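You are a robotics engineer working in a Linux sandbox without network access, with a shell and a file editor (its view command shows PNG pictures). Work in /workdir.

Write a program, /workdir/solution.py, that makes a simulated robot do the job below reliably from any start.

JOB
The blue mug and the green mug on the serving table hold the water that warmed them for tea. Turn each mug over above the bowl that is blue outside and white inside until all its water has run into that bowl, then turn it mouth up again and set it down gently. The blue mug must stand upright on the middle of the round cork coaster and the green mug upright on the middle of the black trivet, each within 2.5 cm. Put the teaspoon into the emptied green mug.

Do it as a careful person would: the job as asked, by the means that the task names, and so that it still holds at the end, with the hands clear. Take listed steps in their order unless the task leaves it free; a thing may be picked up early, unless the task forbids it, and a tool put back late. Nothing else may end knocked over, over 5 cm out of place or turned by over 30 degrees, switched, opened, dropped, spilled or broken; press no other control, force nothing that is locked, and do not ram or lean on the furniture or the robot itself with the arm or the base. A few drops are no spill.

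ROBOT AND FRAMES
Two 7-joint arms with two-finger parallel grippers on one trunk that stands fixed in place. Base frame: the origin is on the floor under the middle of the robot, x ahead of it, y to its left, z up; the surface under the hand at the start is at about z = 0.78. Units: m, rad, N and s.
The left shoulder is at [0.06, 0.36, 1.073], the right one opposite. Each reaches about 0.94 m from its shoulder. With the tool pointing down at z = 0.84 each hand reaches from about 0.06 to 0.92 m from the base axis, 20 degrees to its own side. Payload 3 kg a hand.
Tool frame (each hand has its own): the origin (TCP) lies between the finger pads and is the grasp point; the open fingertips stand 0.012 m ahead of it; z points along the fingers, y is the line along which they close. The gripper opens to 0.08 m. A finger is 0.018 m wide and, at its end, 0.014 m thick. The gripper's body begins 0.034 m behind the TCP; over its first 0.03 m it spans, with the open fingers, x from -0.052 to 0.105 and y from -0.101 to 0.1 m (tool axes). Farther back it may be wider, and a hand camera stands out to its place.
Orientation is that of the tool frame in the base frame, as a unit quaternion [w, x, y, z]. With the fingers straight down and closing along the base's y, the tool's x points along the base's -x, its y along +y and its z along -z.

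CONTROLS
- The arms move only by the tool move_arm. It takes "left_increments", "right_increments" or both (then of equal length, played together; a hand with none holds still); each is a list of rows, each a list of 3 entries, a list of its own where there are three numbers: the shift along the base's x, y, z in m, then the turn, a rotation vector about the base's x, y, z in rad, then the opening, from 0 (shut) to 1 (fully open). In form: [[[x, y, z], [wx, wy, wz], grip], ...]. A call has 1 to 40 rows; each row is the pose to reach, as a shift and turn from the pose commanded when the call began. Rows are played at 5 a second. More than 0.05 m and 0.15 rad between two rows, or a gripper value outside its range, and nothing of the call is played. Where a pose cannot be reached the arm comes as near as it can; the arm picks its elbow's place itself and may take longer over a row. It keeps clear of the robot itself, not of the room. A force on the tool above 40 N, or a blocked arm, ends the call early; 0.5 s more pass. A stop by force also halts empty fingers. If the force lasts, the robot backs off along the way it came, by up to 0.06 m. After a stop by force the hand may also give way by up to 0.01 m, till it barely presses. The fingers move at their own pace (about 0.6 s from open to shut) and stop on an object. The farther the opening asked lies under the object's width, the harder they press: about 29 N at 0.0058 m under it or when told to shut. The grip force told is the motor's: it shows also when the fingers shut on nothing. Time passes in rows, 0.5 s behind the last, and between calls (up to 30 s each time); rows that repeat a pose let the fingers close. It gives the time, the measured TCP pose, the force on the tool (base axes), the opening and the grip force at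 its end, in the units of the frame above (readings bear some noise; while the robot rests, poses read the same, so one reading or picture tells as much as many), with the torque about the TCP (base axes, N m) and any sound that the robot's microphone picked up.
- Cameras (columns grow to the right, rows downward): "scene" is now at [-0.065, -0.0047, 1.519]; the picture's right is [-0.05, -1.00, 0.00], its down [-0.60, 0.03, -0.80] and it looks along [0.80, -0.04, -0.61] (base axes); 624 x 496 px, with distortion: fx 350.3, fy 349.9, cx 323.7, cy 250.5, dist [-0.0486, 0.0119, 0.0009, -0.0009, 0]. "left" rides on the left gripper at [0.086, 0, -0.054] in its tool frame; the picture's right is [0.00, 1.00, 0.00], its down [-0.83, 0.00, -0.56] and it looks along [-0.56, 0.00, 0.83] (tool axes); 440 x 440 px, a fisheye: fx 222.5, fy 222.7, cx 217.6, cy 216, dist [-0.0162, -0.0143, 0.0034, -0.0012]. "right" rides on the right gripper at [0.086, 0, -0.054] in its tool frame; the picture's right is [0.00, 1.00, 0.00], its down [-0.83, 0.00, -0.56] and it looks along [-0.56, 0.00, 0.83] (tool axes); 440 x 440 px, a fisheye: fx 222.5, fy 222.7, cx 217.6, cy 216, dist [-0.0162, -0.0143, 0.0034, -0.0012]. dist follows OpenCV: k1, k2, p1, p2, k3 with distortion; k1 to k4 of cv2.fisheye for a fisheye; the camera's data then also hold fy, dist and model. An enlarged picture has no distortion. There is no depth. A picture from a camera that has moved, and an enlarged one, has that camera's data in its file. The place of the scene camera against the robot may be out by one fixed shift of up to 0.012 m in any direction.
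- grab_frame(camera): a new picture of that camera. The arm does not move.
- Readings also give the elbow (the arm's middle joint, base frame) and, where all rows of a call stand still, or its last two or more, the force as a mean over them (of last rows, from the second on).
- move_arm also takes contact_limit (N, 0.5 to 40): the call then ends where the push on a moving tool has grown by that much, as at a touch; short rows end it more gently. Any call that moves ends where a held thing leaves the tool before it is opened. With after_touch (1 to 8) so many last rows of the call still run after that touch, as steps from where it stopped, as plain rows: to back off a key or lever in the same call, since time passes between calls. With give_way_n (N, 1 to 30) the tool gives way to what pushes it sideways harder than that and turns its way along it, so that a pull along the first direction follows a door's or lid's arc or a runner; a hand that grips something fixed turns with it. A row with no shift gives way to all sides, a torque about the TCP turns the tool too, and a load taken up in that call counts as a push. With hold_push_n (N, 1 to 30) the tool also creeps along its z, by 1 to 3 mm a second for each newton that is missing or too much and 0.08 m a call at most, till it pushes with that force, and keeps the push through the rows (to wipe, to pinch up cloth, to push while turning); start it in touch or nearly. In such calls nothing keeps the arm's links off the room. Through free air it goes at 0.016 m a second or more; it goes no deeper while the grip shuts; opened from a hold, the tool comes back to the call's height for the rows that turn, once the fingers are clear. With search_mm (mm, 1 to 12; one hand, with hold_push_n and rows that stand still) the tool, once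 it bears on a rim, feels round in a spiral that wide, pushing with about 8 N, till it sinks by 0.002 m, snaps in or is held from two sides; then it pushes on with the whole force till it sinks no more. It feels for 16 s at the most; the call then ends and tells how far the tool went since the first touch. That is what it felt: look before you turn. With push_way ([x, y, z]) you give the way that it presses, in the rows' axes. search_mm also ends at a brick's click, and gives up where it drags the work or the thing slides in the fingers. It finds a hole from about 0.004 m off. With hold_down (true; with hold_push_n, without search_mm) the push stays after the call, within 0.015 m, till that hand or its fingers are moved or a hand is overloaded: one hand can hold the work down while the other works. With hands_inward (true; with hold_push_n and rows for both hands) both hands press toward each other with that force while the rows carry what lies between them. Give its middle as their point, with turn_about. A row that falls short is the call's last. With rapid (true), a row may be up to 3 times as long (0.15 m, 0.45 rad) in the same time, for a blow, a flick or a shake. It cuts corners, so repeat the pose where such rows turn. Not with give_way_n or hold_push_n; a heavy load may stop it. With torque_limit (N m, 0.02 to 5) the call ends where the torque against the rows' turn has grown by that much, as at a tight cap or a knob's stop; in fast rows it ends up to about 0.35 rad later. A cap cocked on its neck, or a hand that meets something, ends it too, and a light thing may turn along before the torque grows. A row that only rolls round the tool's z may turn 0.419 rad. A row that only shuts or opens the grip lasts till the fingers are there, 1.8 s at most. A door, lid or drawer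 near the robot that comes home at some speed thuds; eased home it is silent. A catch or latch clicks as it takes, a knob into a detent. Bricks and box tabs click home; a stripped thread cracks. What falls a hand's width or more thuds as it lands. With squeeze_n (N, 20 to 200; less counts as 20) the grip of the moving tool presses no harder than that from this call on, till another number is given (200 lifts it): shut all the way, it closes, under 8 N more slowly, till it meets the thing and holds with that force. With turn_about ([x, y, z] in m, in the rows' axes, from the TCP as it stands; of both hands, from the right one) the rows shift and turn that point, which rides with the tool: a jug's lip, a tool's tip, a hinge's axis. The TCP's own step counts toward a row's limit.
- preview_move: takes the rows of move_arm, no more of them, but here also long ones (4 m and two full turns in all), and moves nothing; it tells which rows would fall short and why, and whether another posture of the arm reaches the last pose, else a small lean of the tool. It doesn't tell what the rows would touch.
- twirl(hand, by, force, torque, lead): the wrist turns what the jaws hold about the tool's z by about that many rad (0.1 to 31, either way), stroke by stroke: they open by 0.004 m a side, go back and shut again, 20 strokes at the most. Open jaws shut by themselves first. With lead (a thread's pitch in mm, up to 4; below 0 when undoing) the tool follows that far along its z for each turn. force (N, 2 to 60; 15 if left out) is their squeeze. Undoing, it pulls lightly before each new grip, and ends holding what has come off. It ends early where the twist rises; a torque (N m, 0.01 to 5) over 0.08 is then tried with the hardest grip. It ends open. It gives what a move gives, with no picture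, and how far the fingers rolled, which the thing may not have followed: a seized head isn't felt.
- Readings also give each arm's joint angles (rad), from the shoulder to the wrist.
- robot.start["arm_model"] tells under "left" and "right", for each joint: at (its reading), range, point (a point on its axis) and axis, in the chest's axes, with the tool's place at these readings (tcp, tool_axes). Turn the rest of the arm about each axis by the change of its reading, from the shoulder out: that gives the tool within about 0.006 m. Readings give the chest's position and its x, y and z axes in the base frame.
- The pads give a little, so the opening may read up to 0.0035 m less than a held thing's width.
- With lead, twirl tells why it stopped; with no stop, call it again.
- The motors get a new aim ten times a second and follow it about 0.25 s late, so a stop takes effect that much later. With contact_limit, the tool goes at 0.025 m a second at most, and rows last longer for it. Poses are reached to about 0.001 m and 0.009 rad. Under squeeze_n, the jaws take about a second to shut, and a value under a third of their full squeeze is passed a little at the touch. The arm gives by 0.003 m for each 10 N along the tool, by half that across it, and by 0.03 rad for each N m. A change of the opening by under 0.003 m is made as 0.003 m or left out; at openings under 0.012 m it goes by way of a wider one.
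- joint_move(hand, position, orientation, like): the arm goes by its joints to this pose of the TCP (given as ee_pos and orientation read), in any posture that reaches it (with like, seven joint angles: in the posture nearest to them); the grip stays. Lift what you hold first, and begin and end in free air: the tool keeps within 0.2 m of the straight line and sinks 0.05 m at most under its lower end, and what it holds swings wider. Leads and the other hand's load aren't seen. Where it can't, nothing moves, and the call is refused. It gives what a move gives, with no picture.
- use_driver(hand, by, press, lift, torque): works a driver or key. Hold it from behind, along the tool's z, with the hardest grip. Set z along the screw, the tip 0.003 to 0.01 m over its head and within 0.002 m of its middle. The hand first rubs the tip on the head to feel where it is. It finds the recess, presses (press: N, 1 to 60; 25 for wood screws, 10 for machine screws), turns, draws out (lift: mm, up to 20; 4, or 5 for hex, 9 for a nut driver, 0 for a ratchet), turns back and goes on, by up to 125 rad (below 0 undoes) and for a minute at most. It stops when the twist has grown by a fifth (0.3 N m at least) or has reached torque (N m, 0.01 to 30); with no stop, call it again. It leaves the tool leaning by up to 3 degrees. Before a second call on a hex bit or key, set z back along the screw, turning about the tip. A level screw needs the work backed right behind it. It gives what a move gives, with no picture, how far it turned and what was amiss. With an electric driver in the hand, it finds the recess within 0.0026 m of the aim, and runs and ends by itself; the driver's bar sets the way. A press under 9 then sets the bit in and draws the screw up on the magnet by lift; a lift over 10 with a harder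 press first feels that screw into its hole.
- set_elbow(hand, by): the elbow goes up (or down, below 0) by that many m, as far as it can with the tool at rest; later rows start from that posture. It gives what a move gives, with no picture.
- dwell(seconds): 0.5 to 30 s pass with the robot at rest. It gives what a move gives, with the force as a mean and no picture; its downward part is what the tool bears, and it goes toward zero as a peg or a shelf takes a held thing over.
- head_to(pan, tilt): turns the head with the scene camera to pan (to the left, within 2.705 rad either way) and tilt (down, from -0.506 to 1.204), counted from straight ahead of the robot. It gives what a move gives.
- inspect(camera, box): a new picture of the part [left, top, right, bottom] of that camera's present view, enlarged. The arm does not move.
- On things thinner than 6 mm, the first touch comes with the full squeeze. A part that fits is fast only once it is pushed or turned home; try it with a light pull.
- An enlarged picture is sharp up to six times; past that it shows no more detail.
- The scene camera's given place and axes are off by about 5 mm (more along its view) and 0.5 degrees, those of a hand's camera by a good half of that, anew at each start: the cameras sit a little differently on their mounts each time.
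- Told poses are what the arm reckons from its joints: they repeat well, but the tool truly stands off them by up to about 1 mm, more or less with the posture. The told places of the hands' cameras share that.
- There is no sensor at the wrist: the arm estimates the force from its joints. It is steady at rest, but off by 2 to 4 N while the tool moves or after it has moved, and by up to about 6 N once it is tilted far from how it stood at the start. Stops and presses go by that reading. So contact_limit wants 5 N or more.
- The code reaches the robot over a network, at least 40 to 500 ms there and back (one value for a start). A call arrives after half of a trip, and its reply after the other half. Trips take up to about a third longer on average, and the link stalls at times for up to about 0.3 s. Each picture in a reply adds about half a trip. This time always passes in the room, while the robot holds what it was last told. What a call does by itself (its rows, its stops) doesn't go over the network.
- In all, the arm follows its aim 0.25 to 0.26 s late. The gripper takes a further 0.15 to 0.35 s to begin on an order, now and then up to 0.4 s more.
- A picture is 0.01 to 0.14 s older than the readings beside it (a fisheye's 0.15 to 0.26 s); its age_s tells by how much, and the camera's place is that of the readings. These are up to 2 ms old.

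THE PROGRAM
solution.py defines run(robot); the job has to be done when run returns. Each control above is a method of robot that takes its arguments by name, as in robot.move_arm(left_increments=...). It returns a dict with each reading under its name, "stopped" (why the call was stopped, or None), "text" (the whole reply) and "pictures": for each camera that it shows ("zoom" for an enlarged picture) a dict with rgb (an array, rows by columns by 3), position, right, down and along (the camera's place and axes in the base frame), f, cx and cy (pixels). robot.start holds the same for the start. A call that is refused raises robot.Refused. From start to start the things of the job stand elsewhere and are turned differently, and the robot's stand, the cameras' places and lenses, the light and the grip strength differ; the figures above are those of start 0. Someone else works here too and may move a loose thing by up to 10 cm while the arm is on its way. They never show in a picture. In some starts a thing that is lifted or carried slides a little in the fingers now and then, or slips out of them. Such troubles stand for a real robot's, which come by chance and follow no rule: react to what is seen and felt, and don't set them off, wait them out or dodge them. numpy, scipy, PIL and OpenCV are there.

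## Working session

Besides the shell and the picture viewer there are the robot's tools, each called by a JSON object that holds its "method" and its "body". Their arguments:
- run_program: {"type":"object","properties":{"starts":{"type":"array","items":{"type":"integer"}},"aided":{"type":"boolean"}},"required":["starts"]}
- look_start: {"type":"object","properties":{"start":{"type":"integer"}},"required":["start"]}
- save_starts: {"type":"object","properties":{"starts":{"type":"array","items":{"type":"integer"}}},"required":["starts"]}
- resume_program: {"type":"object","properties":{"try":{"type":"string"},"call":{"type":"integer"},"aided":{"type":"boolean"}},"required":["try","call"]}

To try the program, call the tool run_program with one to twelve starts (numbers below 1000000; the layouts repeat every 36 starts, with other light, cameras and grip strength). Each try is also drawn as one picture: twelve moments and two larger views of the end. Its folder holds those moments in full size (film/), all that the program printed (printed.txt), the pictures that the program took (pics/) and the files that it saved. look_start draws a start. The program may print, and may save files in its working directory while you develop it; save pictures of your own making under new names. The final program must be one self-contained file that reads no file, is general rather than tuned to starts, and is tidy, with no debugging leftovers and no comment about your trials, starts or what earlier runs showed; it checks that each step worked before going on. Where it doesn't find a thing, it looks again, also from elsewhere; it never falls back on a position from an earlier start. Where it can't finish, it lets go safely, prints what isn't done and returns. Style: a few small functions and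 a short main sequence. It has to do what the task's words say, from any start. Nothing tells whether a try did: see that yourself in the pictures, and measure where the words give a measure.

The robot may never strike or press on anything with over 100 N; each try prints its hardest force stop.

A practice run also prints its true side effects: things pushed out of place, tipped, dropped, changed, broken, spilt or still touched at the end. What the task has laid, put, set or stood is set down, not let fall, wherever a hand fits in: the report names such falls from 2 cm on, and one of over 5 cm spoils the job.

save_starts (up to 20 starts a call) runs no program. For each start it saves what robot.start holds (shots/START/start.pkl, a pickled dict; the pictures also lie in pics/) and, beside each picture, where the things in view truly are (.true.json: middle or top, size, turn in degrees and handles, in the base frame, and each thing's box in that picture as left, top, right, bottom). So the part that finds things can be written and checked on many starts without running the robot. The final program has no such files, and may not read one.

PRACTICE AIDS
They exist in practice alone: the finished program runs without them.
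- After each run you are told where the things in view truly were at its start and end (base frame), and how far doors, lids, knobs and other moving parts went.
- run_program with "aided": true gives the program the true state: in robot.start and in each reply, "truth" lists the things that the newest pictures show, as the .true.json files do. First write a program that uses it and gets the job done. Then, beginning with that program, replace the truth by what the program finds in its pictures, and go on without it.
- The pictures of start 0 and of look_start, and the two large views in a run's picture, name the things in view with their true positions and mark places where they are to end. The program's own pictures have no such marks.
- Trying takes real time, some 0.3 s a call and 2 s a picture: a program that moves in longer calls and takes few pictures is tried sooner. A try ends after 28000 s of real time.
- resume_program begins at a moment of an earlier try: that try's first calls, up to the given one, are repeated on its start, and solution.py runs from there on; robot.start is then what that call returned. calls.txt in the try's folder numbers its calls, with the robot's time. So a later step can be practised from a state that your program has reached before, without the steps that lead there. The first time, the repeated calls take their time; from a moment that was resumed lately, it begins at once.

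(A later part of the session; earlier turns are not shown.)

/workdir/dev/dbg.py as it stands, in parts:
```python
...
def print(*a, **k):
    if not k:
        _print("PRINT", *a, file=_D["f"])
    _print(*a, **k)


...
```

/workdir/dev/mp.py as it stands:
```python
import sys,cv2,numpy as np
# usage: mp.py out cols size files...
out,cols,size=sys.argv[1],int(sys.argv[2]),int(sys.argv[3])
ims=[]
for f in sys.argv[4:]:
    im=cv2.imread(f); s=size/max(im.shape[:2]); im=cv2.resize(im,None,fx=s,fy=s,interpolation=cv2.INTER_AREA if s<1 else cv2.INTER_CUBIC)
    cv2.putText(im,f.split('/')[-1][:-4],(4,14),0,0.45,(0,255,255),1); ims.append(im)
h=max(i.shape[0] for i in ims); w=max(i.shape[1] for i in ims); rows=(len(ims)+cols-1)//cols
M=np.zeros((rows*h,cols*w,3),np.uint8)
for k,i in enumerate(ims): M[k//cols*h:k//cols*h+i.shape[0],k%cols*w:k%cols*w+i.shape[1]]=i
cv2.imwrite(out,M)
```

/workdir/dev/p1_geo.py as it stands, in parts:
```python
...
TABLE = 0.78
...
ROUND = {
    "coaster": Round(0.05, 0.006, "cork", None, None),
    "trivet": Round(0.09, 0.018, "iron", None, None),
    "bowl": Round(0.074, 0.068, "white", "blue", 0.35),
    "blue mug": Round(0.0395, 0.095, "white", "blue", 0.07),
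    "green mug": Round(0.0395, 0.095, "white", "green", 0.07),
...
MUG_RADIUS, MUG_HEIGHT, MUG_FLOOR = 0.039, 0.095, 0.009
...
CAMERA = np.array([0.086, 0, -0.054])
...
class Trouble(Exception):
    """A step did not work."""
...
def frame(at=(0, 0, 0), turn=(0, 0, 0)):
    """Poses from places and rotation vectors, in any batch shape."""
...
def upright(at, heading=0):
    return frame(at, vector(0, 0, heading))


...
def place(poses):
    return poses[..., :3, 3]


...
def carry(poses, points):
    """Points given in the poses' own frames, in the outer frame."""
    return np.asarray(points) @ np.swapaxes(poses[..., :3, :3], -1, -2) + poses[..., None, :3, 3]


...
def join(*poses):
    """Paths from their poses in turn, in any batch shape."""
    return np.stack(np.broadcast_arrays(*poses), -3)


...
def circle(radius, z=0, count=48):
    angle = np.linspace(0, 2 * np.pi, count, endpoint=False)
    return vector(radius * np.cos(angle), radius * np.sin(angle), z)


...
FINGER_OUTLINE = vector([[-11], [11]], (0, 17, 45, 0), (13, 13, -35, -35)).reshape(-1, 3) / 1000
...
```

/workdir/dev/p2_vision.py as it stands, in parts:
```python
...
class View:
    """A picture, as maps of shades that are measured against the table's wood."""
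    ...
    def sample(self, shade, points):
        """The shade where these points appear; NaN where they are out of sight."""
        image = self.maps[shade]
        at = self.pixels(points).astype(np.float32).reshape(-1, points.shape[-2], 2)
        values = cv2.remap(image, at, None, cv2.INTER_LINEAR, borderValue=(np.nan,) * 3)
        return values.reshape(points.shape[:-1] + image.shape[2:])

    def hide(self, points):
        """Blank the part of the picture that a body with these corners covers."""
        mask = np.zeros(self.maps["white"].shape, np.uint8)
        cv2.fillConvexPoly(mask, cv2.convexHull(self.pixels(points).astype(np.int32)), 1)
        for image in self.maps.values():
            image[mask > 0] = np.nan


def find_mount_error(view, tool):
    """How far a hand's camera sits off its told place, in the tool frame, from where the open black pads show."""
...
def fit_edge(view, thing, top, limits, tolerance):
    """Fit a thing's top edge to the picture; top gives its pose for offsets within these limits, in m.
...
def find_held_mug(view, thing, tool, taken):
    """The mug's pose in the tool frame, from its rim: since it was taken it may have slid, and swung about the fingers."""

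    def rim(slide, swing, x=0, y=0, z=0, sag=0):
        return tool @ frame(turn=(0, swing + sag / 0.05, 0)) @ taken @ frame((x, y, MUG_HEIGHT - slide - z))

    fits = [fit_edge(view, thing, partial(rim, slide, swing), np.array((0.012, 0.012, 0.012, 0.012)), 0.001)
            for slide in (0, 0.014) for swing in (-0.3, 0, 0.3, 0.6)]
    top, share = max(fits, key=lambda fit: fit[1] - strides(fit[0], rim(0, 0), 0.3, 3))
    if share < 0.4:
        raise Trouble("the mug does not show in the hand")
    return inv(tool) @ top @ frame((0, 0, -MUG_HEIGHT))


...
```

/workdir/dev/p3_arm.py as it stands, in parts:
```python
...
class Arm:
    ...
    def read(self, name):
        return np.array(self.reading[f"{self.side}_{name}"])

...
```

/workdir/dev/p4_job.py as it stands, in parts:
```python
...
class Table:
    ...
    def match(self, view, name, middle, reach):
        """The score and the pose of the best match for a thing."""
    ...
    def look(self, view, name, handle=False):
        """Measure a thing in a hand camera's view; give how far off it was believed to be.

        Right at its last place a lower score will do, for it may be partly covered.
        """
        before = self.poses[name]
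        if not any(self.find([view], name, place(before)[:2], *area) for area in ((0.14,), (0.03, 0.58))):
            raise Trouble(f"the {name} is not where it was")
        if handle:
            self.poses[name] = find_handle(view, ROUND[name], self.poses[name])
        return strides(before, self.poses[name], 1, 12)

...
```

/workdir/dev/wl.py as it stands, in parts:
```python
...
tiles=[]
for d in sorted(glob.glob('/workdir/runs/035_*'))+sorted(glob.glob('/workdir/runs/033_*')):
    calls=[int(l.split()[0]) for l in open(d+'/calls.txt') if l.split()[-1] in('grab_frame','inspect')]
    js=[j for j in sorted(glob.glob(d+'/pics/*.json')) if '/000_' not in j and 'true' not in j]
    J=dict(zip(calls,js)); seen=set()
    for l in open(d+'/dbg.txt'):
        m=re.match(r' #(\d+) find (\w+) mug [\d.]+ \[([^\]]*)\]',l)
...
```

View /tmp/m.png

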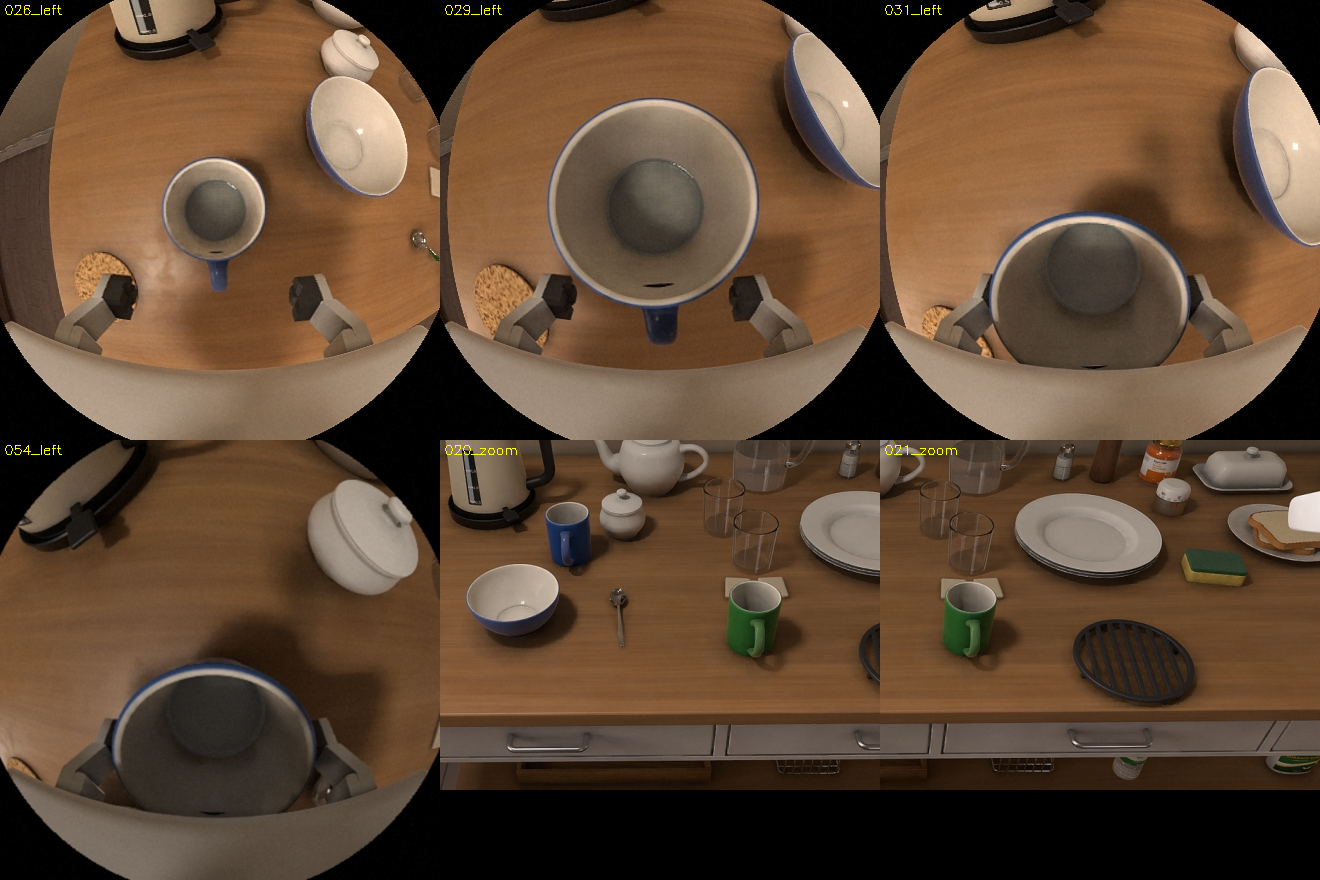

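```bash
cd /workdir; cat dev/ht2.py; cat runs/038_start14/pics/031_left.json; ls runs/038_start14/pics | grep true | head; cat runs/036_start14/ex.txt | head -60; cat dev/ex8.py | head -120
```

```text
import pickle,sys,time
from multiprocessing import Pool
src=''.join(open('/workdir/dev/'+f).read() for f in ['p1_geo.py','p2_vision.py'])
src=src.replace('''    if share < 0.25:
        raise Trouble("the mug does not show in the hand")
    return inv(tool) @ top @ frame((0, 0, -MUG_HEIGHT))''','''    return inv(tool) @ top @ frame((0, 0, -MUG_HEIGHT)), share''')
for a in sys.argv[1:]:
    x,y=a.split('=>'); assert x in src; src=src.replace(x,y)
exec(src); cv2.setNumThreads(1)
np.set_printoptions(precision=1,suppress=True,linewidth=200)
S=pickle.load(open('held.pkl','rb')); S=[s for i,s in enumerate(S) if (s['odd'] and (':' in s['tag'] or i%2==0 or s['true'][1]>.06 and s['tag'][:3]=='025' or s['true'][2]<.2)) or i%25==0]
bad=lambda t:any(t.startswith(a) and t.endswith(c) and int(t.split('/')[2][:3])>=b for a,b,c in(('026_start14',227,'right.json'),('026_start23',76,'left.json'),('026_start5',339,'right.json'),('025_start11',0,'left.json'),('026_start17',470,'right.json')))
S=[s for s in S if not bad(s['tag'])]
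def one(s):
    v=View(s['pic'],s['tool'][:3,:3]@s['err'])
    z0=.04 if s['tag'][:3]=='025' else .055 if ':' in s['tag'] else min(s['true'][1],.063); prior=aim((-{.04:.066,.055:.069}.get(z0,.065),0,z0),0,s['true'][2]+.03 if ':' in s['tag'] else np.arcsin(-s['tool'][2,2]))
    Q,q=find_held_mug(v,ROUND[s["name"]],s["tool"],inv(prior)); G=inv(Q)
    k=np.array([1e3,1e3,57.3]); got=np.array([-G[0,3],G[2,3],np.arcsin(-G[2,2])])*k; e=got-np.array(s['true'])*k
    if np.abs(e).max()>5 or q<.5: print(s['tag'],'true',np.array(s['true'])*k,'got',got,np.round(q*100),flush=True)
    return [*e,q]
t0=time.time()
with Pool(2) as P: E=np.array(P.map(one,S))
np.set_printoptions(precision=2); print(len(E),np.median(E,0),1.5*np.median(np.abs(E-np.median(E,0)),0),E.min(0),E.max(0),2*(time.time()-t0)/len(E),sep='\n')
{"position": [0.8404, 0.2962, 0.95], "right": [-0.0682, -0.9977, 0.001], "down": [-0.9977, 0.0682, 0.0036], "along": [-0.0037, -0.0007, -1.0], "f": 222.5, "cx": 217.6, "cy": 216.0, "fy": 222.7, "dist": [-0.0162, -0.0143, 0.0034, -0.0012], "model": "fisheye", "age_s": 0.226}blue mug left [53.4  6.6] [ 50.  -21.2 118.9 163.5  28.  145.6   0.7]
above op 0.044 0.0 F [0.3 2.5 1.3] dev [ 66.9  19.8 -81.1] ([0.784, 0.3, 0.827], 180.0, 0) 
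back50 op 0.0801 0.1 F [0.8 1.2 1.5] dev [49.5  5.7 -0.1] ([0.784, 0.3, 0.827], 180.0, 0) 
back30 op 0.0801 0.0 F [0.5 1.5 0.2] dev [29.7  3.  -0.2] ([0.784, 0.3, 0.827], 180.0, 0) 
in op 0.0801 0.0 F [-0.6  0.7  0. ] dev [-0.4  0.1 -0.5] ([0.784, 0.3, 0.827], 180.0, 0) 
shut op 0.079 24.0 F [-0.1  0.6  0. ] dev [-0.3 -0.  -0.6] ([0.784, 0.3, 0.827], -180.0, 0) 
TROUBLE the left arm was stopped: stopped in row 6 (left hand): the held thing left the tool; the commanded pose is now the measured one
{'name': 'mug', 'centre': [0.786, 0.299, 0.827], 'size': [0.116, 0.078, 0.095], 'yaw': -174.0, 'tilt': 0, 'foot_top_z': [0.78, 0.875], 'handles': [[0.733, 0.294, 0.835]]}
blue mug left [53.4  0.2] [ 47.5 -15.1  84.5 157.9  42.7 148.4   0.2]
above op 0.0801 0.0 F [0.5 2.2 0.2] dev [ 50.1  -0.5 -81.4] ([0.786, 0.299, 0.827], -174.0, 0) 
back50 op 0.0801 0.0 F [1.6 1.2 1.1] dev [50.1  1.  -0.2] ([0.786, 0.299, 0.827], -174.0, 0) 
back30 op 0.0801 0.2 F [-0.2  1.9  0.6] dev [30.7 -0.1 -0.5] ([0.786, 0.299, 0.827], -174.0, 0) 
in op 0.0801 0.0 F [-1.3  1.3  0.1] dev [-0.2  0.5 -0.2] ([0.786, 0.299, 0.827], -174.0, 0) 
shut op 0.0777 24.2 F [-0.9  1.5  0.2] dev [-0.2  0.4  0.5] ([0.786, 0.299, 0.828], -174.0, 0) 
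lifted op 0.0777 23.4 F [ 0.3  1.1 -3.5] dev [-0.  -0.3  0. ] ([0.786, 0.299, 0.937], -174.0, 0) 
at bowl op 0.0777 23.6 F [ 0.5  3.3 -4.2] dev [-0.4 -1.   0.8] ([0.853, 0.161, 0.933], -149.0, 1) 
pour6 op 0.0777 23.9 F [ 0.1  4.5 -3.4] dev [-0.2  0.1 -0. ] ([0.87, 0.197, 0.944], 166.0, 49) 
pour9 op 0.0777 24.0 F [ 0.7  4.5 -3.7] dev [0.4 0.8 0.4] ([0.876, 0.191, 0.968], 150.0, 82) 
pour11 op 0.0777 23.8 F [ 0.8  4.9 -1. ] dev [1.1 0.2 1. ] ([0.873, 0.174, 0.989], 150.0, 104) 
pour15 op 0.0777 24.2 F [ 0.4  5.1 -1.1] dev [0.9 1.  0.8] ([0.847, 0.133, 1.053], 176.0, 145) 
back op 0.0777 24.0 F [-0.1  3.  -1.2] dev [ 0.3 -0.2  0.1] ([0.855, 0.164, 0.932], -145.0, 1) 
over mat op 0.0777 24.1 F [-0.4  2.2 -2.5] dev [0.3 0.3 0.8] ([0.692, 0.452, 0.944], -171.0, 0) 
low op 0.0777 23.5 F [-1.3  2.6 -2.1] dev [1.1 0.7 0.8] ([0.692, 0.453, 0.855], -171.0, 1) 
down op 0.0777 23.7 F [ 1.3  1.9 -1.4] dev [0.7 0.6 0.5] ([0.692, 0.453, 0.834], -172.0, 1) stopped in row 13 (left hand): the force on the tool changed
open op 0.0801 0.1 F [1.4 2.2 1. ] dev [ 0.6  0.5 -0.6] ([0.692, 0.453, 0.833], -172.0, 0) 
up op 0.0801 0.1 F [1.4 2.1 0.8] dev [  1.2   0.2 -60.1] ([0.692, 0.453, 0.833], -172.0, 0) 
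green mug right [48.7 10.3] [-35.3  11.5  98.9 163.   13.3 144.3   2.3]
above op 0.0801 0.1 F [0.9 2.1 0.2] dev [ 62.1  12.  -80. ] ([0.646, -0.197, 0.827], 180.0, 0) 
back50 op 0.0801 0.1 F [ 1.   0.9 -0.5] dev [48.9 10.8 -0.6] ([0.646, -0.197, 0.827], 180.0, 0) 
back30 op 0.0801 0.2 F [ 0.9  0.2 -1.7] dev [29.4  7.9 -0.8] ([0.646, -0.197, 0.827], 180.0, 0) 
in op 0.0801 0.1 F [ 1.4  0.4 -0.7] dev [ 3.8  3.2 -0.5] ([0.65, -0.196, 0.827], 173.0, 0) 
shut op 0.0792 24.4 F [1.2 0.9 0. ] dev [ 4.   2.1 -0.6] ([0.65, -0.197, 0.827], 173.0, 0) 
lifted op 0.0792 23.8 F [ 0.8  0.9 -4.4] dev [4.6 2.6 0.2] ([0.652, -0.196, 0.937], 173.0, 0) 
at bowl op 0.0792 23.7 F [ 1.1  1.3 -3.6] dev [ 4.   2.7 -0.6] ([0.839, 0.065, 0.933], 158.0, 0) 
pour6 op 0.0792 23.9 F [ 0.4  2.3 -2.8] dev [4.3 3.3 0.1] ([0.874, 0.045, 0.943], -151.0, 42) 
pour9 op 0.0792 23.7 F [ 1.   0.6 -3.5] dev [4.2 2.4 0. ] ([0.884, 0.052, 0.939], -131.0, 72) 
pour11 op 0.0792 24.5 F [ 1.3  1.3 -4.2] dev [4.5 3.6 0.4] ([0.879, 0.061, 0.964], -125.0, 94) 
pour15 op 0.079 24.1 F [-0.2  1.8 -2.6] dev [11.   4.  -1.4] ([0.848, 0.091, 1.02], -134.0, 132) 
back op 0.0781 24.3 F [ 0.6  1.2 -2.5] dev [11.9  4.1 -0.3] ([0.853, 0.066, 0.931], 163.0, 8) 
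over mat op 0.0781 23.5 F [ 1.9  1.3 -3.3] dev [12.2  4.3 -0.7] ([0.61, -0.368, 0.955], 168.0, 8) 
low op 0.0781 23.6 F [ 1.3 -0.9 -2.1] dev [12.4  3.9 -1.1] ([0.609, -0.368, 0.864], 168.0, 7) 
down op 0.0781 24.1 F [ 0.2  0.2 -2. ] dev [11.3  4.4 -0.7] ([0.608, -0.367, 0.847], 167.0, 7) stopped in row 12 (right hand): the force on the tool change
open op 0.0801 0.0 F [0.5 0.4 1. ] dev [17.1  5.5 -2.6] ([0.614, -0.366, 0.845], 165.0, 0) 
up op 0.0801 0.2 F [ 1.7  0.2 -0.3] dev [ 17.4   5.6 -62.2] ([0.614, -0.366, 0.845], 165.0, 0) 


# ---- experiment: body grasp, by the truth
np.set_printoptions(precision=1, suppress=True, linewidth=220)
OUT = open("ex.txt", "w")
def P(*a): print(*a, file=OUT, flush=True)
def _tm(r, near, name="mug"):
    ts = [t for t in r["truth"] if t["name"] == name and "centre" in t]
    return min(ts, key=lambda t: norm(np.array(t["centre"]) - near)) if ts else None
def _stand(t):
    y = np.radians(t["yaw"]); way = np.array([np.cos(y), np.sin(y), 0])
    return upright((*(np.array(t["centre"]) - .019 * way)[:2], t["foot_top_z"][0]), y + np.pi)
def depth(dip): return np.interp(dip,(0.78,1.05,1.22,1.57),(0.010,0.016,0.022,0.03))
def grasp(dip,skew): return upright((0,0,0),skew)@aim(vector(-0.003,0,MUG_HEIGHT-depth(dip)),0,dip)
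def rep(arm, tag, g=None, pic=False):
    r = arm.robot.grab_frame(camera=arm.side) if pic else arm.reading
    t = _tm(r, place(arm.pose))
    d = carry(inv(arm.pose @ inv(g)), [t["centre"]])[0] * 1e3 - (-19, 0, 47.5) if t else None
    P(tag, "op", arm.read("opening"), arm.read("gripper_force"), "F", arm.read("wrist_force"), "dev", d, t and (t["centre"], t["yaw"], t["tilt"]), (arm.reading["stopped"] or "")[:60])
    return t
def one(table, name, err):
    mug = table.poses[name]
    PP = list(POURS); PP[5] = (2.15, 2.6); PP[6] = (0, .04)
    def options(arm, dip, skew, *manner):
        g = grasp(dip, skew); tool = mug @ g
        on, cost = pour_paths(table, arm, inv(g), *manner)
        back = mug @ upright((0,0,0), skew) @ frame((-0.05,0,0)) @ grasp(dip, 0*skew)
        return chain(join(raised(back,0.08),back,tool,raised(tool,0.11),on[...,0,:,:]),on), cost+0.3*np.abs(dip-1.0)+.2*np.abs(skew)
    arm, (dip, skew, *manner) = table.send_arm(name, MATS[name], options, ((.85, 1.3), (-.5, .5), *PP))
    P(name, arm.side, np.degrees([dip, skew]), np.degrees(manner))
    g = grasp(dip, skew)
    arm.grip = 1
    mug = _stand(rep(arm, "above", g, True))
    tool = mug @ g @ frame((0, err, 0))
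    way = (mug @ upright((0,0,0), skew))[:3, 0]
    arm.move([frame(-0.05 * way) @ tool], .6); rep(arm, "back50", g, True)
    arm.move([frame(-0.03 * way) @ tool], .3); rep(arm, "back30", g, True)
    arm.move([tool], .1, touch=8); rep(arm, "in", g, True)
    arm.fingers(0); rep(arm, "shut", g, True)
    arm.load = Load(name, inv(g), inv(g))
    arm.move([raised(tool, .11)], .4); rep(arm, "lifted", g, True)
    path = pour_paths(table, arm, inv(g), *manner)[0]
    arm.move(path[:1], .7); rep(arm, "at bowl", g, True)
    manner = arm.choose(partial(pour_paths, table, arm, inv(g)), PP, table.crockery(without=name))
    path = pour_paths(table, arm, inv(g), *manner)[0]
    for a, b in ((0, 6), (6, 9), (9, 11), (11, 15)):
        arm.move(path[a:b], .5); rep(arm, f"pour{b}", g, b > 8)
        if b in (9, 11): arm.robot.inspect(camera="scene", box=[200, 120, 440, 310])
    arm.robot.dwell(seconds=2)
    arm.move(path[::-1]); rep(arm, "back", g, True)
    def opt(turn): return stand_paths(table, arm, name, inv(g), turn)[0][..., 1:, :, :], 0.1 * np.abs(turn)
    try:
        turn, = arm.proceed(opt, TURNS, table.crockery(without=name))
        goal = mat_spot(table, arm, name, turn)
    except OutOfReach:
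        goal = mug
    tool = goal @ g
    table.poses[name] = goal
    arm.move([raised(tool, .11)], .7); rep(arm, "over mat", g, True)
    arm.move([raised(tool, .02)], .4); rep(arm, "low", g)
    arm.move([raised(tool, -.02)], .07, touch=5); rep(arm, "down", g)
    arm.load = None
    arm.fingers(1); rep(arm, "open", g)
    arm.move([raised(arm.pose, .06)], .3, strict=False); rep(arm, "up", g, True)
    arm.grip = OPEN
    arm.park()
def run(robot):
    table = Table(robot)
    table.survey()
    r = robot.grab_frame(camera="scene")
    for n, k in (("bowl", "slop bowl"), ("coaster", "coaster"), ("trivet", "trivet")):
        table.poses[n] = upright((*_tm(r, np.zeros(3), k)["centre"][:2], TABLE))
    for name, err in zip(MATS, ERRS):
        for _ in range(2):
            try:
                one(table, name, err); break
            except Trouble as e:
                P("TROUBLE", e)
                for arm in table.arms:
                    arm.load = None; arm.grip = 1; arm.park()
                t = _tm(robot.grab_frame(camera="scene"), place(table.poses[name])); P(t)
                if t["tilt"] > 5 or isinstance(e, Stuck): break
                table.poses[name] = _stand(t)
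```

```bash
cd /workdir/dev; cat > mkclose.py <<'EOF'
# close-range pictures with truth -> close.pkl
import pickle,json,glob,re,subprocess
from PIL import Image
exec(''.join(open('/workdir/dev/'+f).read() for f in ['p1_geo.py','p2_vision.py']))
s,c=np.sin(np.radians(34)),np.cos(np.radians(34))
M=np.eye(4); M[:3,:3]=np.array([[0,1,0],[-c,0,-s],[-s,0,c]]).T; M[:3,3]=CAMERA
def load(f):
    p=json.load(open(f[:-4]+'.json')); p['rgb']=np.array(Image.open(f).convert('RGB'))
    C=np.eye(4); C[:3,:3]=Rotation.from_matrix(np.array([p['right'],p['down'],p['along']]).T).as_matrix(); C[:3,3]=p['position']
    return p,C@inv(M)
S=[]
def errs(d): 
    out={}
    for side in('left','right'):
        p,t=load(f'{d}/pics/000_{side}.png'); out[side]=find_mount_error(View(p),t)
    return out
for run in('038_start14','038_start47'):
    d='/workdir/runs/'+run; E=errs(d)
    calls=[int(l.split()[0]) for l in open(d+'/calls.txt') if l.split()[-1] in('grab_frame','inspect')]
    J=dict(zip(calls,[j for j in sorted(glob.glob(d+'/pics/*.png')) if '/000_' not in j]))
    L=open(d+'/dbg.txt').read().split('\n')
    for l,nx in zip(L,L[1:]):
        if 'is not where it was' in nx:
            m=re.match(r' #(\d+) find (\w+ mug) \S+ \[(.*?)\] h \S+ err \[(.*?)\] yaw (\S+)',l)
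            f=J[int(m[1])]; p,t=load(f); at=np.fromstring(m[3],sep=' ')-np.fromstring(m[4],sep=' ')/1e3; at[2]=TABLE
            S.append(dict(tag=run+f[-14:-4].replace('/',' '),name=m[2],pic=p,tool=t,err=E['left' if 'left' in f else 'right'],true=upright(at,np.radians(float(m[5])+180))))
for run in('036_start14','036_start23'):
    d='/workdir/runs/'+run; E=errs(d)
    F=[j for j in sorted(glob.glob(d+'/pics/*.png')) if '/000_' not in j and ('left' in j or 'right' in j)]
    k=0
    for l in open(d+'/ex.txt'):
        m=re.match(r'(\w+ mug) (left|right)',l)
        if m: name=m[1]
        m=re.match(r'(above|back50|back30|in|shut|lifted|at bowl|pour9|pour11|pour15|back|over mat|up) op .*\(\[(.*?)\], (\S+), (\d+)\)',l)
        if m:
            f=F[k]; k+=1
            if m[1] in('in','shut','lifted','at bowl','back','over mat'):
                p,t=load(f); y=np.radians(float(m[3])); at=np.fromstring(m[2],sep=',')-.019*np.array([np.cos(y),np.sin(y),0])-(0,0,.0475)
                S.append(dict(tag=f"{run} {f.split('/')[-1][:-4]} {m[1]} t{m[4]}",name=name,pic=p,tool=t,err=E['left' if 'left' in f else 'right'],true=upright(at,y+np.pi)))
    print(run,k,len(F))
pickle.dump(S,open('close.pkl','wb')); print(len(S))
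EOF
python3 mkclose.py
cat > ct.py <<'EOF'
import pickle,sys,time
src=''.join(open('/workdir/dev/'+f).read() for f in ['p1_geo.py','p2_vision.py'])
src=src.replace('''    if share < 0.4:
        raise Trouble("the mug does not show in the hand")
    return inv(tool) @ top @ frame((0, 0, -MUG_HEIGHT))''','''    return inv(tool) @ top @ frame((0, 0, -MUG_HEIGHT)), share''')
for a in sys.argv[1:]:
    x,y=a.split('=>'); assert x in src; src=src.replace(x,y)
exec(src); cv2.setNumThreads(1)
np.set_printoptions(precision=1,suppress=True,linewidth=200)
S=pickle.load(open('close.pkl','rb'))
for i,s in enumerate(S):
    if i<46 and i%4: continue
    v=View(s['pic'],s['tool'][:3,:3]@s['err']); T=s['tool']
    for side in (-1,1): v.hide(carry(T,(FINGER_OUTLINE+(0,.04,0))*(1,side,1)))
    prior=inv(T)@frame((.003,-.001,0))@s['true']
    Q,q=find_held_mug(v,ROUND[s['name']],T,prior); e=inv(s['true'])@T@Q
    top,sh=fit_edge(v,ROUND[s['name']],lambda x,y:T@prior@frame((x,y,MUG_HEIGHT)),np.full(2,.02),.004)
    print(s['tag'],f'q {q:.2f}','tcp',(place(T@Q@inv(Q))*0+place(inv(Q))-place(inv(inv(T)@s['true'])))*1e3,'foot',place(e)*1e3,'turn',np.degrees(Rotation.from_matrix(e[:3,:3]).as_rotvec()),f'| flat {sh:.2f}',(place(inv(s['true'])@top)*1e3)[:2])
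EOF
python3 ct.py
```

```text
Traceback (most recent call last):
  File "/workdir/dev/mkclose.py", line 25, in <module>
    f=J[int(m[1])]; p,t=load(f); at=np.fromstring(m[3],sep=' ')-np.fromstring(m[4],sep=' ')/1e3; at[2]=TABLE
      ~^^^^^^^^^^^
KeyError: 333
Traceback (most recent call last):
  File "/workdir/dev/ct.py", line 10, in <module>
    S=pickle.load(open('close.pkl','rb'))
                  ~~~~^^^^^^^^^^^^^^^^^^
FileNotFoundError: [Errno 2] No such file or directory: 'close.pkl'
```

```bash
cd /workdir/dev; ls ../runs/038_start14/pics/*.png | wc -l; sed -i "s/            f=J\[int(m\[1\])\]/            if int(m[1]) not in J: continue\n            f=J[int(m[1])]/" mkclose.py; python3 mkclose.py; sed -i 's/if i<46 and i%4: continue/if s["tag"][:3]=="038" and i%4: continue/' ct.py; python3 ct.py
```

```text
193
036_start14 31 31
036_start23 31 31
69
038_start14s 031_left q 0.41 tcp [2.4 0.2 4.2] foot [-0.4 -0.4 -4.2] turn [-0.1 -1.4  0. ] | flat 0.36 [-3.  -0.2]
038_start14s 112_left q 0.41 tcp [3.3 0.5 4.5] foot [-1.5 -0.5 -4.5] turn [-0.  -1.3 -0. ] | flat 0.34 [-3.7 -1.1]
038_start14s 188_left q 0.36 tcp [2.8 0.7 4.7] foot [-1.2 -0.6 -4.7] turn [ 0.1 -1.1 -0. ] | flat 0.32 [-2.9 -1.1]
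038_start14s 261_left q 0.49 tcp [2.4 0.6 4.5] foot [ 0.1 -1.  -4.4] turn [-0.3 -1.7 -0. ] | flat 0.41 [-3.4 -0.9]
038_start14s 333_left q 0.42 tcp [ 2.5 -0.7  4.3] foot [-0.4  0.2 -4.2] turn [-0.3 -1.5 -0. ] | flat 0.36 [-3.3  0.1]
038_start47s 094_left q 0.35 tcp [3.7 0.9 4. ] foot [-2.4 -0.9 -4. ] turn [-0. -1. -0.] | flat 0.30 [-3.6 -0.6]
038_start47s 170_left q 0.37 tcp [3.1 0.3 4.4] foot [-1.3 -0.3 -4.4] turn [-0.  -1.3 -0. ] | flat 0.31 [-3.2 -0.4]
038_start47s 243_left q 0.36 tcp [2.3 1.2 2.8] foot [ 2.4 -1.1 -2.6] turn [ 0.  -3.4 -0. ] | flat 0.36 [-3.2 -1.3]
038_start47 314_right q 0.41 tcp [2.  0.  3.3] foot [ 1.1 -0.4 -3.2] turn [-0.3 -2.1 -0. ] | flat 0.35 [-2.6 -0.3]
038_start47 384_right q 0.45 tcp [2.2 0.9 2.7] foot [ 2.1 -1.3 -2.5] turn [-0.2 -2.9 -0. ] | flat 0.43 [-2.8 -1.2]
038_start47 452_right q 0.46 tcp [ 1.4 -0.1  3. ] foot [ 4.6  0.3 -2.7] turn [ 0.1 -4.1 -0. ] | flat 0.42 [-2.1  0.2]
036_start14 021_left in t0 q 0.46 tcp [3.  1.1 4.3] foot [-1.1 -0.9 -4.3] turn [ 0.1 -1.3 -0. ] | flat 0.41 [-3.4 -1.1]
036_start14 023_left shut t0 q 0.46 tcp [3.1 1.1 4.3] foot [-0.7 -0.8 -4.2] turn [ 0.2 -1.5 -0. ] | flat 0.42 [-3.5 -1.2]
036_start14 040_left in t0 q 0.46 tcp [3.5 0.4 4.4] foot [-1.5 -0.3 -4.3] turn [ 0.  -1.3  0. ] | flat 0.40 [-4. -0.]
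036_start14 042_left shut t0 q 0.45 tcp [3.2 0.7 4.9] foot [-0.6 -0.7 -4.8] turn [ 0.  -1.7  0. ] | flat 0.38 [-3.8 -0.9]
036_start14 045_left lifted t0 q 0.46 tcp [3.2 0.6 4.4] foot [-0.7 -0.6 -4.4] turn [ 0.  -1.7  0. ] | flat 0.41 [-3.7 -0.6]
036_start14 047_left at bowl t1 q 0.46 tcp [3.4 0.8 4.8] foot [-1.4 -0.8 -4.7] turn [ 0.  -1.4 -0. ] | flat 0.37 [-3.9 -1.1]
036_start14 063_left back t1 q 0.43 tcp [3.5 0.9 3.6] foot [ 2.  -0.8 -3.4] turn [ 0.1 -3.7 -0. ] | flat 0.39 [-4.1 -0.7]
036_start14 069_left over mat t0 q 0.45 tcp [3.  0.4 5.2] foot [ 1.  -0.4 -5.1] turn [ 0.  -2.7  0. ] | flat 0.35 [-3.6 -1.5]
036_start14 089_right in t0 q 0.59 tcp [2.4 1.1 1.6] foot [ 4.   1.  -0.9] turn [ 1.4 -4.3 -0. ] | flat 0.57 [-2.2 -1.1]
036_start14 091_right shut t0 q 0.59 tcp [2.6 0.2 2. ] foot [ 1.8  1.2 -1.6] turn [ 0.9 -2.9 -0. ] | flat 0.56 [-2.4 -0.2]
036_start14 093_right lifted t0 q 0.59 tcp [3.6 0.7 2.7] foot [ 2.6  1.2 -2.1] turn [ 1.3 -4.1 -0. ] | flat 0.52 [-3.6 -1.1]
036_start14 096_right at bowl t0 q 0.56 tcp [2.6 0.8 2. ] foot [ 2.8  0.9 -1.5] turn [ 1.1 -3.6 -0. ] | flat 0.55 [-2.3 -0.9]
036_start14 110_right back t8 q 0.64 tcp [8.  2.1 1.8] foot [5.7 3.1 0.6] turn [ 3.5 -9.2 -0. ] | flat 0.58 [-7.8 -2.3]
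036_start14 116_right over mat t8 q 0.68 tcp [8.6 1.7 1.8] foot [5.6 3.7 0.8] turn [ 3.7 -9.6 -0. ] | flat 0.56 [-8.3 -1.8]
036_start23 020_left in t0 q 0.43 tcp [1.8 0.8 2.4] foot [ 4.7 -1.  -2. ] turn [-0.1 -4.5 -0. ] | flat 0.43 [-2.4 -0.7]
036_start23 023_left shut t0 q 0.42 tcp [2.  0.8 2.4] foot [ 3.8 -0.9 -2.1] turn [-0.1 -3.9 -0. ] | flat 0.42 [-2.5 -0.4]
036_start23 039_left in t0 q 0.46 tcp [1.1 0.4 2.3] foot [ 8.6  0.1 -1.7] turn [ 0.4 -6.5 -0. ] | flat 0.45 [-1.8 -0.3]
036_start23 042_left shut t0 q 0.45 tcp [1.5 0.1 2. ] foot [ 7.5  0.5 -1.5] turn [ 0.4 -6.  -0. ] | flat 0.44 [-2.1 -0.3]
036_start23 044_left lifted t0 q 0.48 tcp [1.4 1.1 2.2] foot [ 7.7 -0.9 -1.5] turn [ 0.1 -6.1 -0. ] | flat 0.46 [-1.9 -1.2]
036_start23 047_left at bowl t0 q 0.47 tcp [1.5 0.4 4.2] foot [ 2.6 -0.3 -4. ] turn [ 0.1 -2.7  0. ] | flat 0.41 [-2.3  0.2]
036_start23 065_left back t0 q 0.38 tcp [0.2 0.6 4.7] foot [-5.5 -0.7 -4.8] turn [-0.1  3.4  0. ] | flat 0.46 [-0.6 -0.5]
036_start23 071_left over mat t0 q 0.42 tcp [0.7 1.1 2.1] foot [12.2 -0.9 -0.7] turn [ 0.1 -8.8 -0. ] | flat 0.44 [-1.4 -1.8]
036_start23 091_right in t0 q 0.60 tcp [ 3.6 -0.1  3.3] foot [ 2.1  0.7 -2.8] turn [ 0.4 -3.7 -0. ] | flat 0.50 [-3.8  0.3]
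036_start23 093_right shut t0 q 0.61 tcp [ 3.6 -0.1  3.3] foot [ 2.7  1.  -2.6] turn [ 0.5 -4.1 -0. ] | flat 0.52 [-3.8  0. ]
036_start23 095_right lifted t1 q 0.61 tcp [3.  0.3 3.3] foot [ 3.9  0.2 -2.6] turn [ 0.4 -4.5 -0. ] | flat 0.54 [-3.  -0.5]
036_start23 098_right at bowl t1 q 0.60 tcp [ 2.7 -0.2  3.2] foot [ 3.9  0.8 -2.5] turn [ 0.4 -4.3  0. ] | flat 0.54 [-2.6 -0.1]
036_start23 115_right back t1 q 0.61 tcp [3.  0.5 3.5] foot [ 4.   0.1 -2.7] turn [ 0.3 -4.5  0. ] | flat 0.53 [-2.9 -0.7]
036_start23 118_right over mat t1 q 0.57 tcp [ 3.2 -0.2  3.7] foot [ 3.6  0.8 -2.9] turn [ 0.4 -4.4  0. ] | flat 0.52 [-3.4  0.3]
```

```bash
cd /workdir/dev; cat > cv1.py <<'EOF'
import pickle,sys
exec(''.join(open('/workdir/dev/'+f).read() for f in ['p1_geo.py','p2_vision.py']))
S=pickle.load(open('close.pkl','rb')); out=[]
for tag in sys.argv[1:]:
    s=[s for s in S if tag in s['tag']][0]
    v=View(s['pic'],s['tool'][:3,:3]@s['err'])
    v.maps['rgb']=s['pic']['rgb'].astype(np.float32)
    r=np.linspace(.028,.048,101); pts=carry(s['true'],(circle(1,count=360)[None]*r[:,None,None]+(0,0,.095)))
    im=np.nan_to_num(v.sample('rgb',pts))*1.5; w=np.nan_to_num(v.sample('white',pts))*128; b=np.nan_to_num(v.sample(ROUND[s['name']].wall,pts))*255
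    I=np.hstack([im,np.dstack([w]*3),np.dstack([b]*3)]).clip(0,255).astype(np.uint8).copy()
    for rr in(.035,.0375,.04): I[int((rr-.028)/.0002),::6]=(255,0,0)
    out.append(I)
cv2.imwrite('/tmp/m.png',cv2.resize(np.vstack(out)[...,::-1],None,fx=1.3,fy=1.6))
EOF
python3 cv1.py "031_left" "094_left" "314_right" "047_left at" "096_right" "115_right"
```

```text
(no output)
```

View /tmp/m.png

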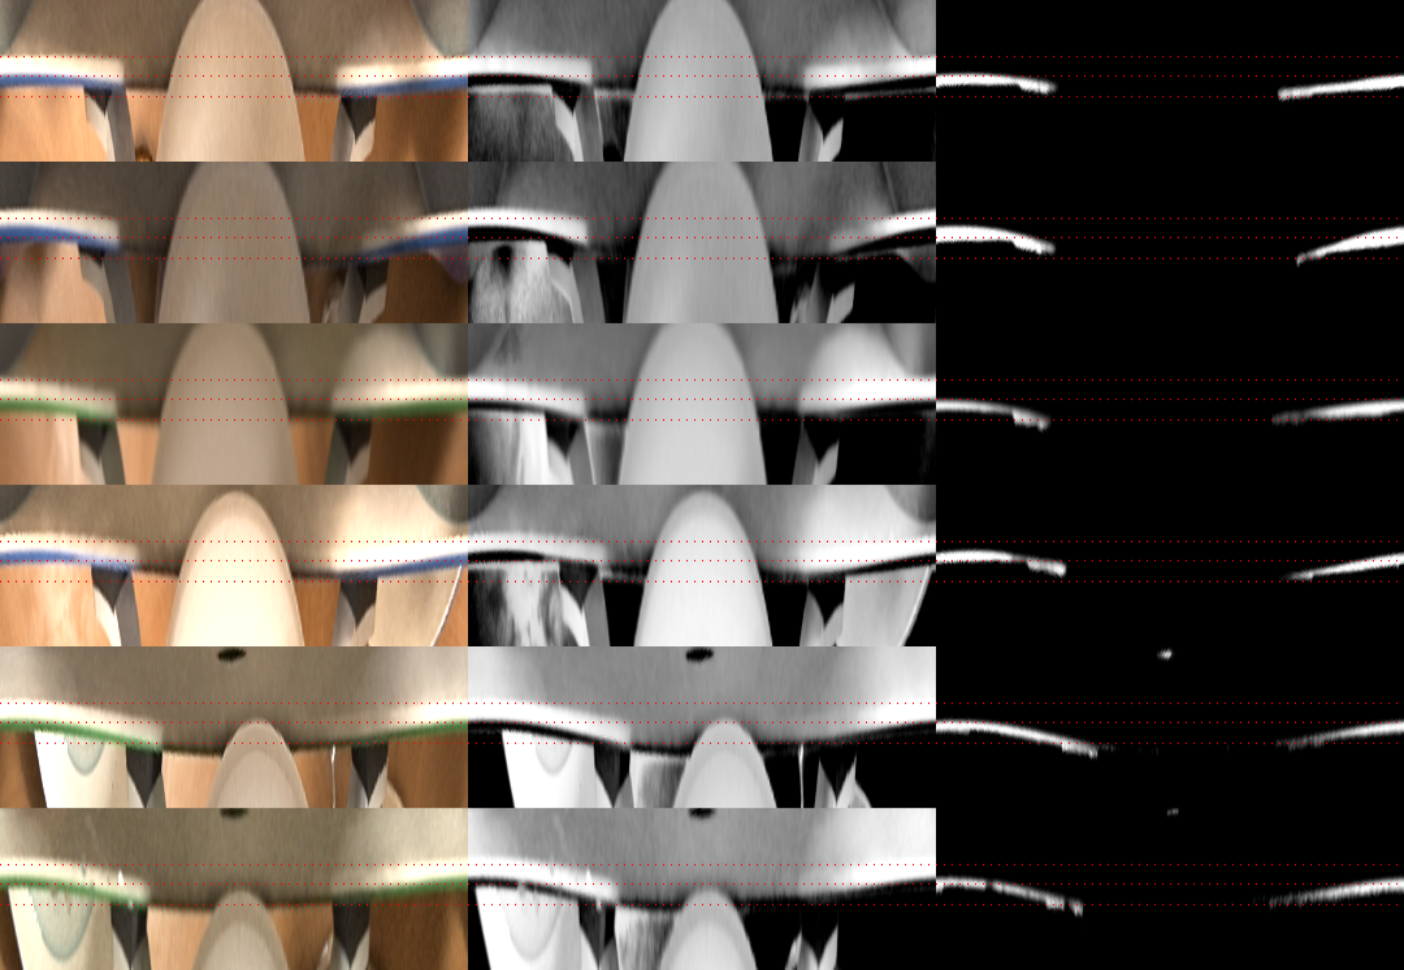

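```bash
cd /workdir/dev; python3 ct.py "Round(0.0395, 0.095, \"white\", \"blue\"=>Round(0.0373, 0.095, \"white\", \"blue\"" "Round(0.0395, 0.095, \"white\", \"green\"=>Round(0.0373, 0.095, \"white\", \"green\"" | cut -c4-
```

```text
_start14s 031_left q 0.41 tcp [ 0.1  0.6 -0.1] foot [ 1.7 -0.7  0.2] turn [-0.1 -1.4  0. ] | flat 0.44 [-0.4 -0.4]
_start14s 112_left q 0.41 tcp [1.  0.7 0.2] foot [ 0.4 -0.7 -0.1] turn [-0.  -1.1 -0. ] | flat 0.41 [-1.3 -0.7]
_start14s 188_left q 0.37 tcp [0.2 0.8 0.8] foot [ 1.  -0.7 -0.7] turn [ 0.  -0.9 -0. ] | flat 0.39 [-0.4 -0.8]
_start14s 261_left q 0.48 tcp [ 0.9  1.  -0.5] foot [ 2.3 -1.5  0.7] turn [-0.4 -2.3 -0. ] | flat 0.52 [-1. -1.]
_start14s 333_left q 0.41 tcp [ 0.4 -0.  -0. ] foot [ 1.6 -0.5  0.2] turn [-0.4 -1.5 -0. ] | flat 0.44 [-0.7  0.1]
_start47s 094_left q 0.35 tcp [ 0.7  1.1 -0.1] foot [ 1.  -1.1  0.1] turn [-0.  -1.3 -0. ] | flat 0.36 [-1.2 -1. ]
_start47s 170_left q 0.37 tcp [0.5 0.4 0.5] foot [ 0.8 -0.4 -0.4] turn [-0. -1. -0.] | flat 0.39 [-0.7 -0.3]
_start47s 243_left q 0.37 tcp [ 0.4  1.2 -0.4] foot [ 1.2 -1.2  0.5] turn [ 0.  -1.2 -0. ] | flat 0.40 [-0.8 -1.3]
_start47 314_right q 0.41 tcp [-0.3  0.4 -1.2] foot [ 3.4 -0.8  1.4] turn [-0.3 -2.3 -0. ] | flat 0.43 [-0.3 -0.3]
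_start47 384_right q 0.43 tcp [ 0.4  1.2 -1.8] foot [ 3.  -1.4  2.1] turn [-0.2 -2.4 -0. ] | flat 0.49 [-0.6 -1. ]
_start47 452_right q 0.46 tcp [-0.3 -0.1 -1.8] foot [4.7 0.2 2. ] turn [ 0.1 -3.2 -0. ] | flat 0.49 [0.1 0.2]
_start14 021_left in t0 q 0.46 tcp [ 0.9  1.1 -0.4] foot [ 1.  -0.9  0.4] turn [ 0.2 -1.3 -0. ] | flat 0.48 [-1. -1.]
_start14 023_left shut t0 q 0.46 tcp [ 0.9  1.  -0.4] foot [ 1.7 -0.7  0.5] turn [ 0.2 -1.8 -0. ] | flat 0.48 [-1.1 -1. ]
_start14 040_left in t0 q 0.45 tcp [ 1.4  0.5 -0.2] foot [ 0.5 -0.5  0.3] turn [ 0.  -1.4  0. ] | flat 0.48 [-1.6 -0.6]
_start14 042_left shut t0 q 0.45 tcp [1.1 0.8 0.3] foot [ 1.5 -0.8 -0.2] turn [ 0.  -1.8  0. ] | flat 0.47 [-1.2 -0.9]
_start14 045_left lifted t0 q 0.46 tcp [ 0.8  0.8 -0.7] foot [ 4.1 -0.8  0.9] turn [ 0.  -3.4  0. ] | flat 0.48 [-1.2 -0.8]
_start14 047_left at bowl t1 q 0.46 tcp [1.3 1.  0.2] foot [ 0.2 -1.  -0.2] turn [ 0.  -1.1 -0. ] | flat 0.47 [-1.4 -1. ]
_start14 063_left back t1 q 0.43 tcp [ 1.4  1.1 -0.8] foot [ 2.9 -1.   1. ] turn [ 0.  -3.1 -0. ] | flat 0.49 [-1.8 -1. ]
_start14 069_left over mat t0 q 0.45 tcp [0.7 0.6 0.6] foot [ 3.2 -0.6 -0.4] turn [ 0.  -2.8  0. ] | flat 0.47 [-0.9 -1. ]
_start14 089_right in t0 q 0.59 tcp [ 0.8  0.5 -2.7] foot [5.2 1.4 3.4] turn [ 1.3 -4.2 -0. ] | flat 0.60 [-0.9 -0.5]
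_start14 091_right shut t0 q 0.59 tcp [ 1.  -0.3 -2.7] foot [4.9 2.2 3.4] turn [ 1.3 -4.2 -0. ] | flat 0.60 [-1.   0.4]
_start14 093_right lifted t0 q 0.58 tcp [ 2.   0.2 -1.7] foot [4.3 1.8 2.5] turn [ 1.4 -4.4 -0. ] | flat 0.62 [-2.1 -0.2]
_start14 096_right at bowl t0 q 0.56 tcp [ 1.   0.3 -2.4] foot [4.8 1.5 3.1] turn [ 1.3 -4.1 -0. ] | flat 0.60 [-1.  -0.2]
_start14 110_right back t8 q 0.63 tcp [ 6.2  1.4 -2.3] foot [6.6 3.5 4.9] turn [ 3.5 -9.  -0. ] | flat 0.71 [-6.4 -1.5]
_start14 116_right over mat t8 q 0.68 tcp [ 6.8  1.  -2.2] foot [6.6 4.2 5.1] turn [ 3.6 -9.4 -0. ] | flat 0.73 [-6.9 -0.9]
_start23 020_left in t0 q 0.42 tcp [-0.9  1.  -2.4] foot [10.  -1.2  3.4] turn [-0.1 -6.6 -0. ] | flat 0.45 [-0.2 -1. ]
_start23 023_left shut t0 q 0.41 tcp [-0.3  0.9 -2. ] foot [ 6.1 -1.   2.5] turn [-0.1 -4.2 -0. ] | flat 0.45 [-0.3 -0.9]
_start23 039_left in t0 q 0.43 tcp [-0.2  0.3 -0.6] foot [-4.7 -0.6  0.6] turn [-0.2  3.4  0. ] | flat 0.50 [ 0.5 -0.3]
_start23 042_left shut t0 q 0.43 tcp [-1.3 -0.2 -3.4] foot [14.7  1.2  5. ] turn [ 0.7 -9.6 -0. ] | flat 0.46 [-0.  0.]
_start23 044_left lifted t0 q 0.48 tcp [-0.8  1.  -2.5] foot [10.1 -0.8  3.5] turn [ 0.1 -6.6 -0. ] | flat 0.52 [ 0.2 -1. ]
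_start23 047_left at bowl t0 q 0.45 tcp [-0.2  0.3 -0.2] foot [ 3.7 -0.2  0.4] turn [ 0.1 -2.4  0. ] | flat 0.52 [ 0.2 -0.3]
_start23 065_left back t0 q 0.52 tcp [-2.   0.4 -3.8] foot [-39.6  -1.2  12.6] turn [-0.6 30.9  0.2] | flat 0.51 [ 1.3 -0.5]
_start23 071_left over mat t0 q 0.42 tcp [-1.6  1.  -2.4] foot [14.4 -0.8  4.2] turn [ 0.2 -9.2 -0. ] | flat 0.51 [ 0.7 -0.8]
_start23 091_right in t0 q 0.60 tcp [ 1.8 -0.2 -1.3] foot [3.5 0.8 1.9] turn [ 0.4 -3.7 -0. ] | flat 0.64 [-1.9  0.3]
_start23 093_right shut t0 q 0.61 tcp [ 1.8 -0.2 -1.3] foot [4.1 1.  2. ] turn [ 0.5 -4.1 -0. ] | flat 0.65 [-1.9  0.3]
_start23 095_right lifted t1 q 0.62 tcp [ 1.1  0.3 -1.4] foot [5.6 0.3 2.3] turn [ 0.4 -4.6 -0. ] | flat 0.67 [-1.2 -0.1]
_start23 098_right at bowl t1 q 0.61 tcp [ 0.9 -0.2 -1.4] foot [5.6 0.8 2.3] turn [ 0.4 -4.5  0. ] | flat 0.68 [-0.9  0.3]
_start23 115_right back t1 q 0.62 tcp [ 1.2  0.4 -1.2] foot [5.6 0.1 2.1] turn [ 0.4 -4.7  0. ] | flat 0.69 [-1.1 -0.4]
_start23 118_right over mat t1 q 0.56 tcp [ 1.4 -0.4 -1.2] foot [6.  1.  2.2] turn [ 0.4 -5.   0. ] | flat 0.69 [-1.3  0.4]
```

```bash
cd /workdir/runs; python3 ../dev/mp.py /tmp/m.png 3 480 036_start14/pics/{047_left,063_left,069_left,110_right,116_right}.png 036_start23/pics/{065_left,071_left,098_right,118_right}.png
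```

```text
(no output)
```

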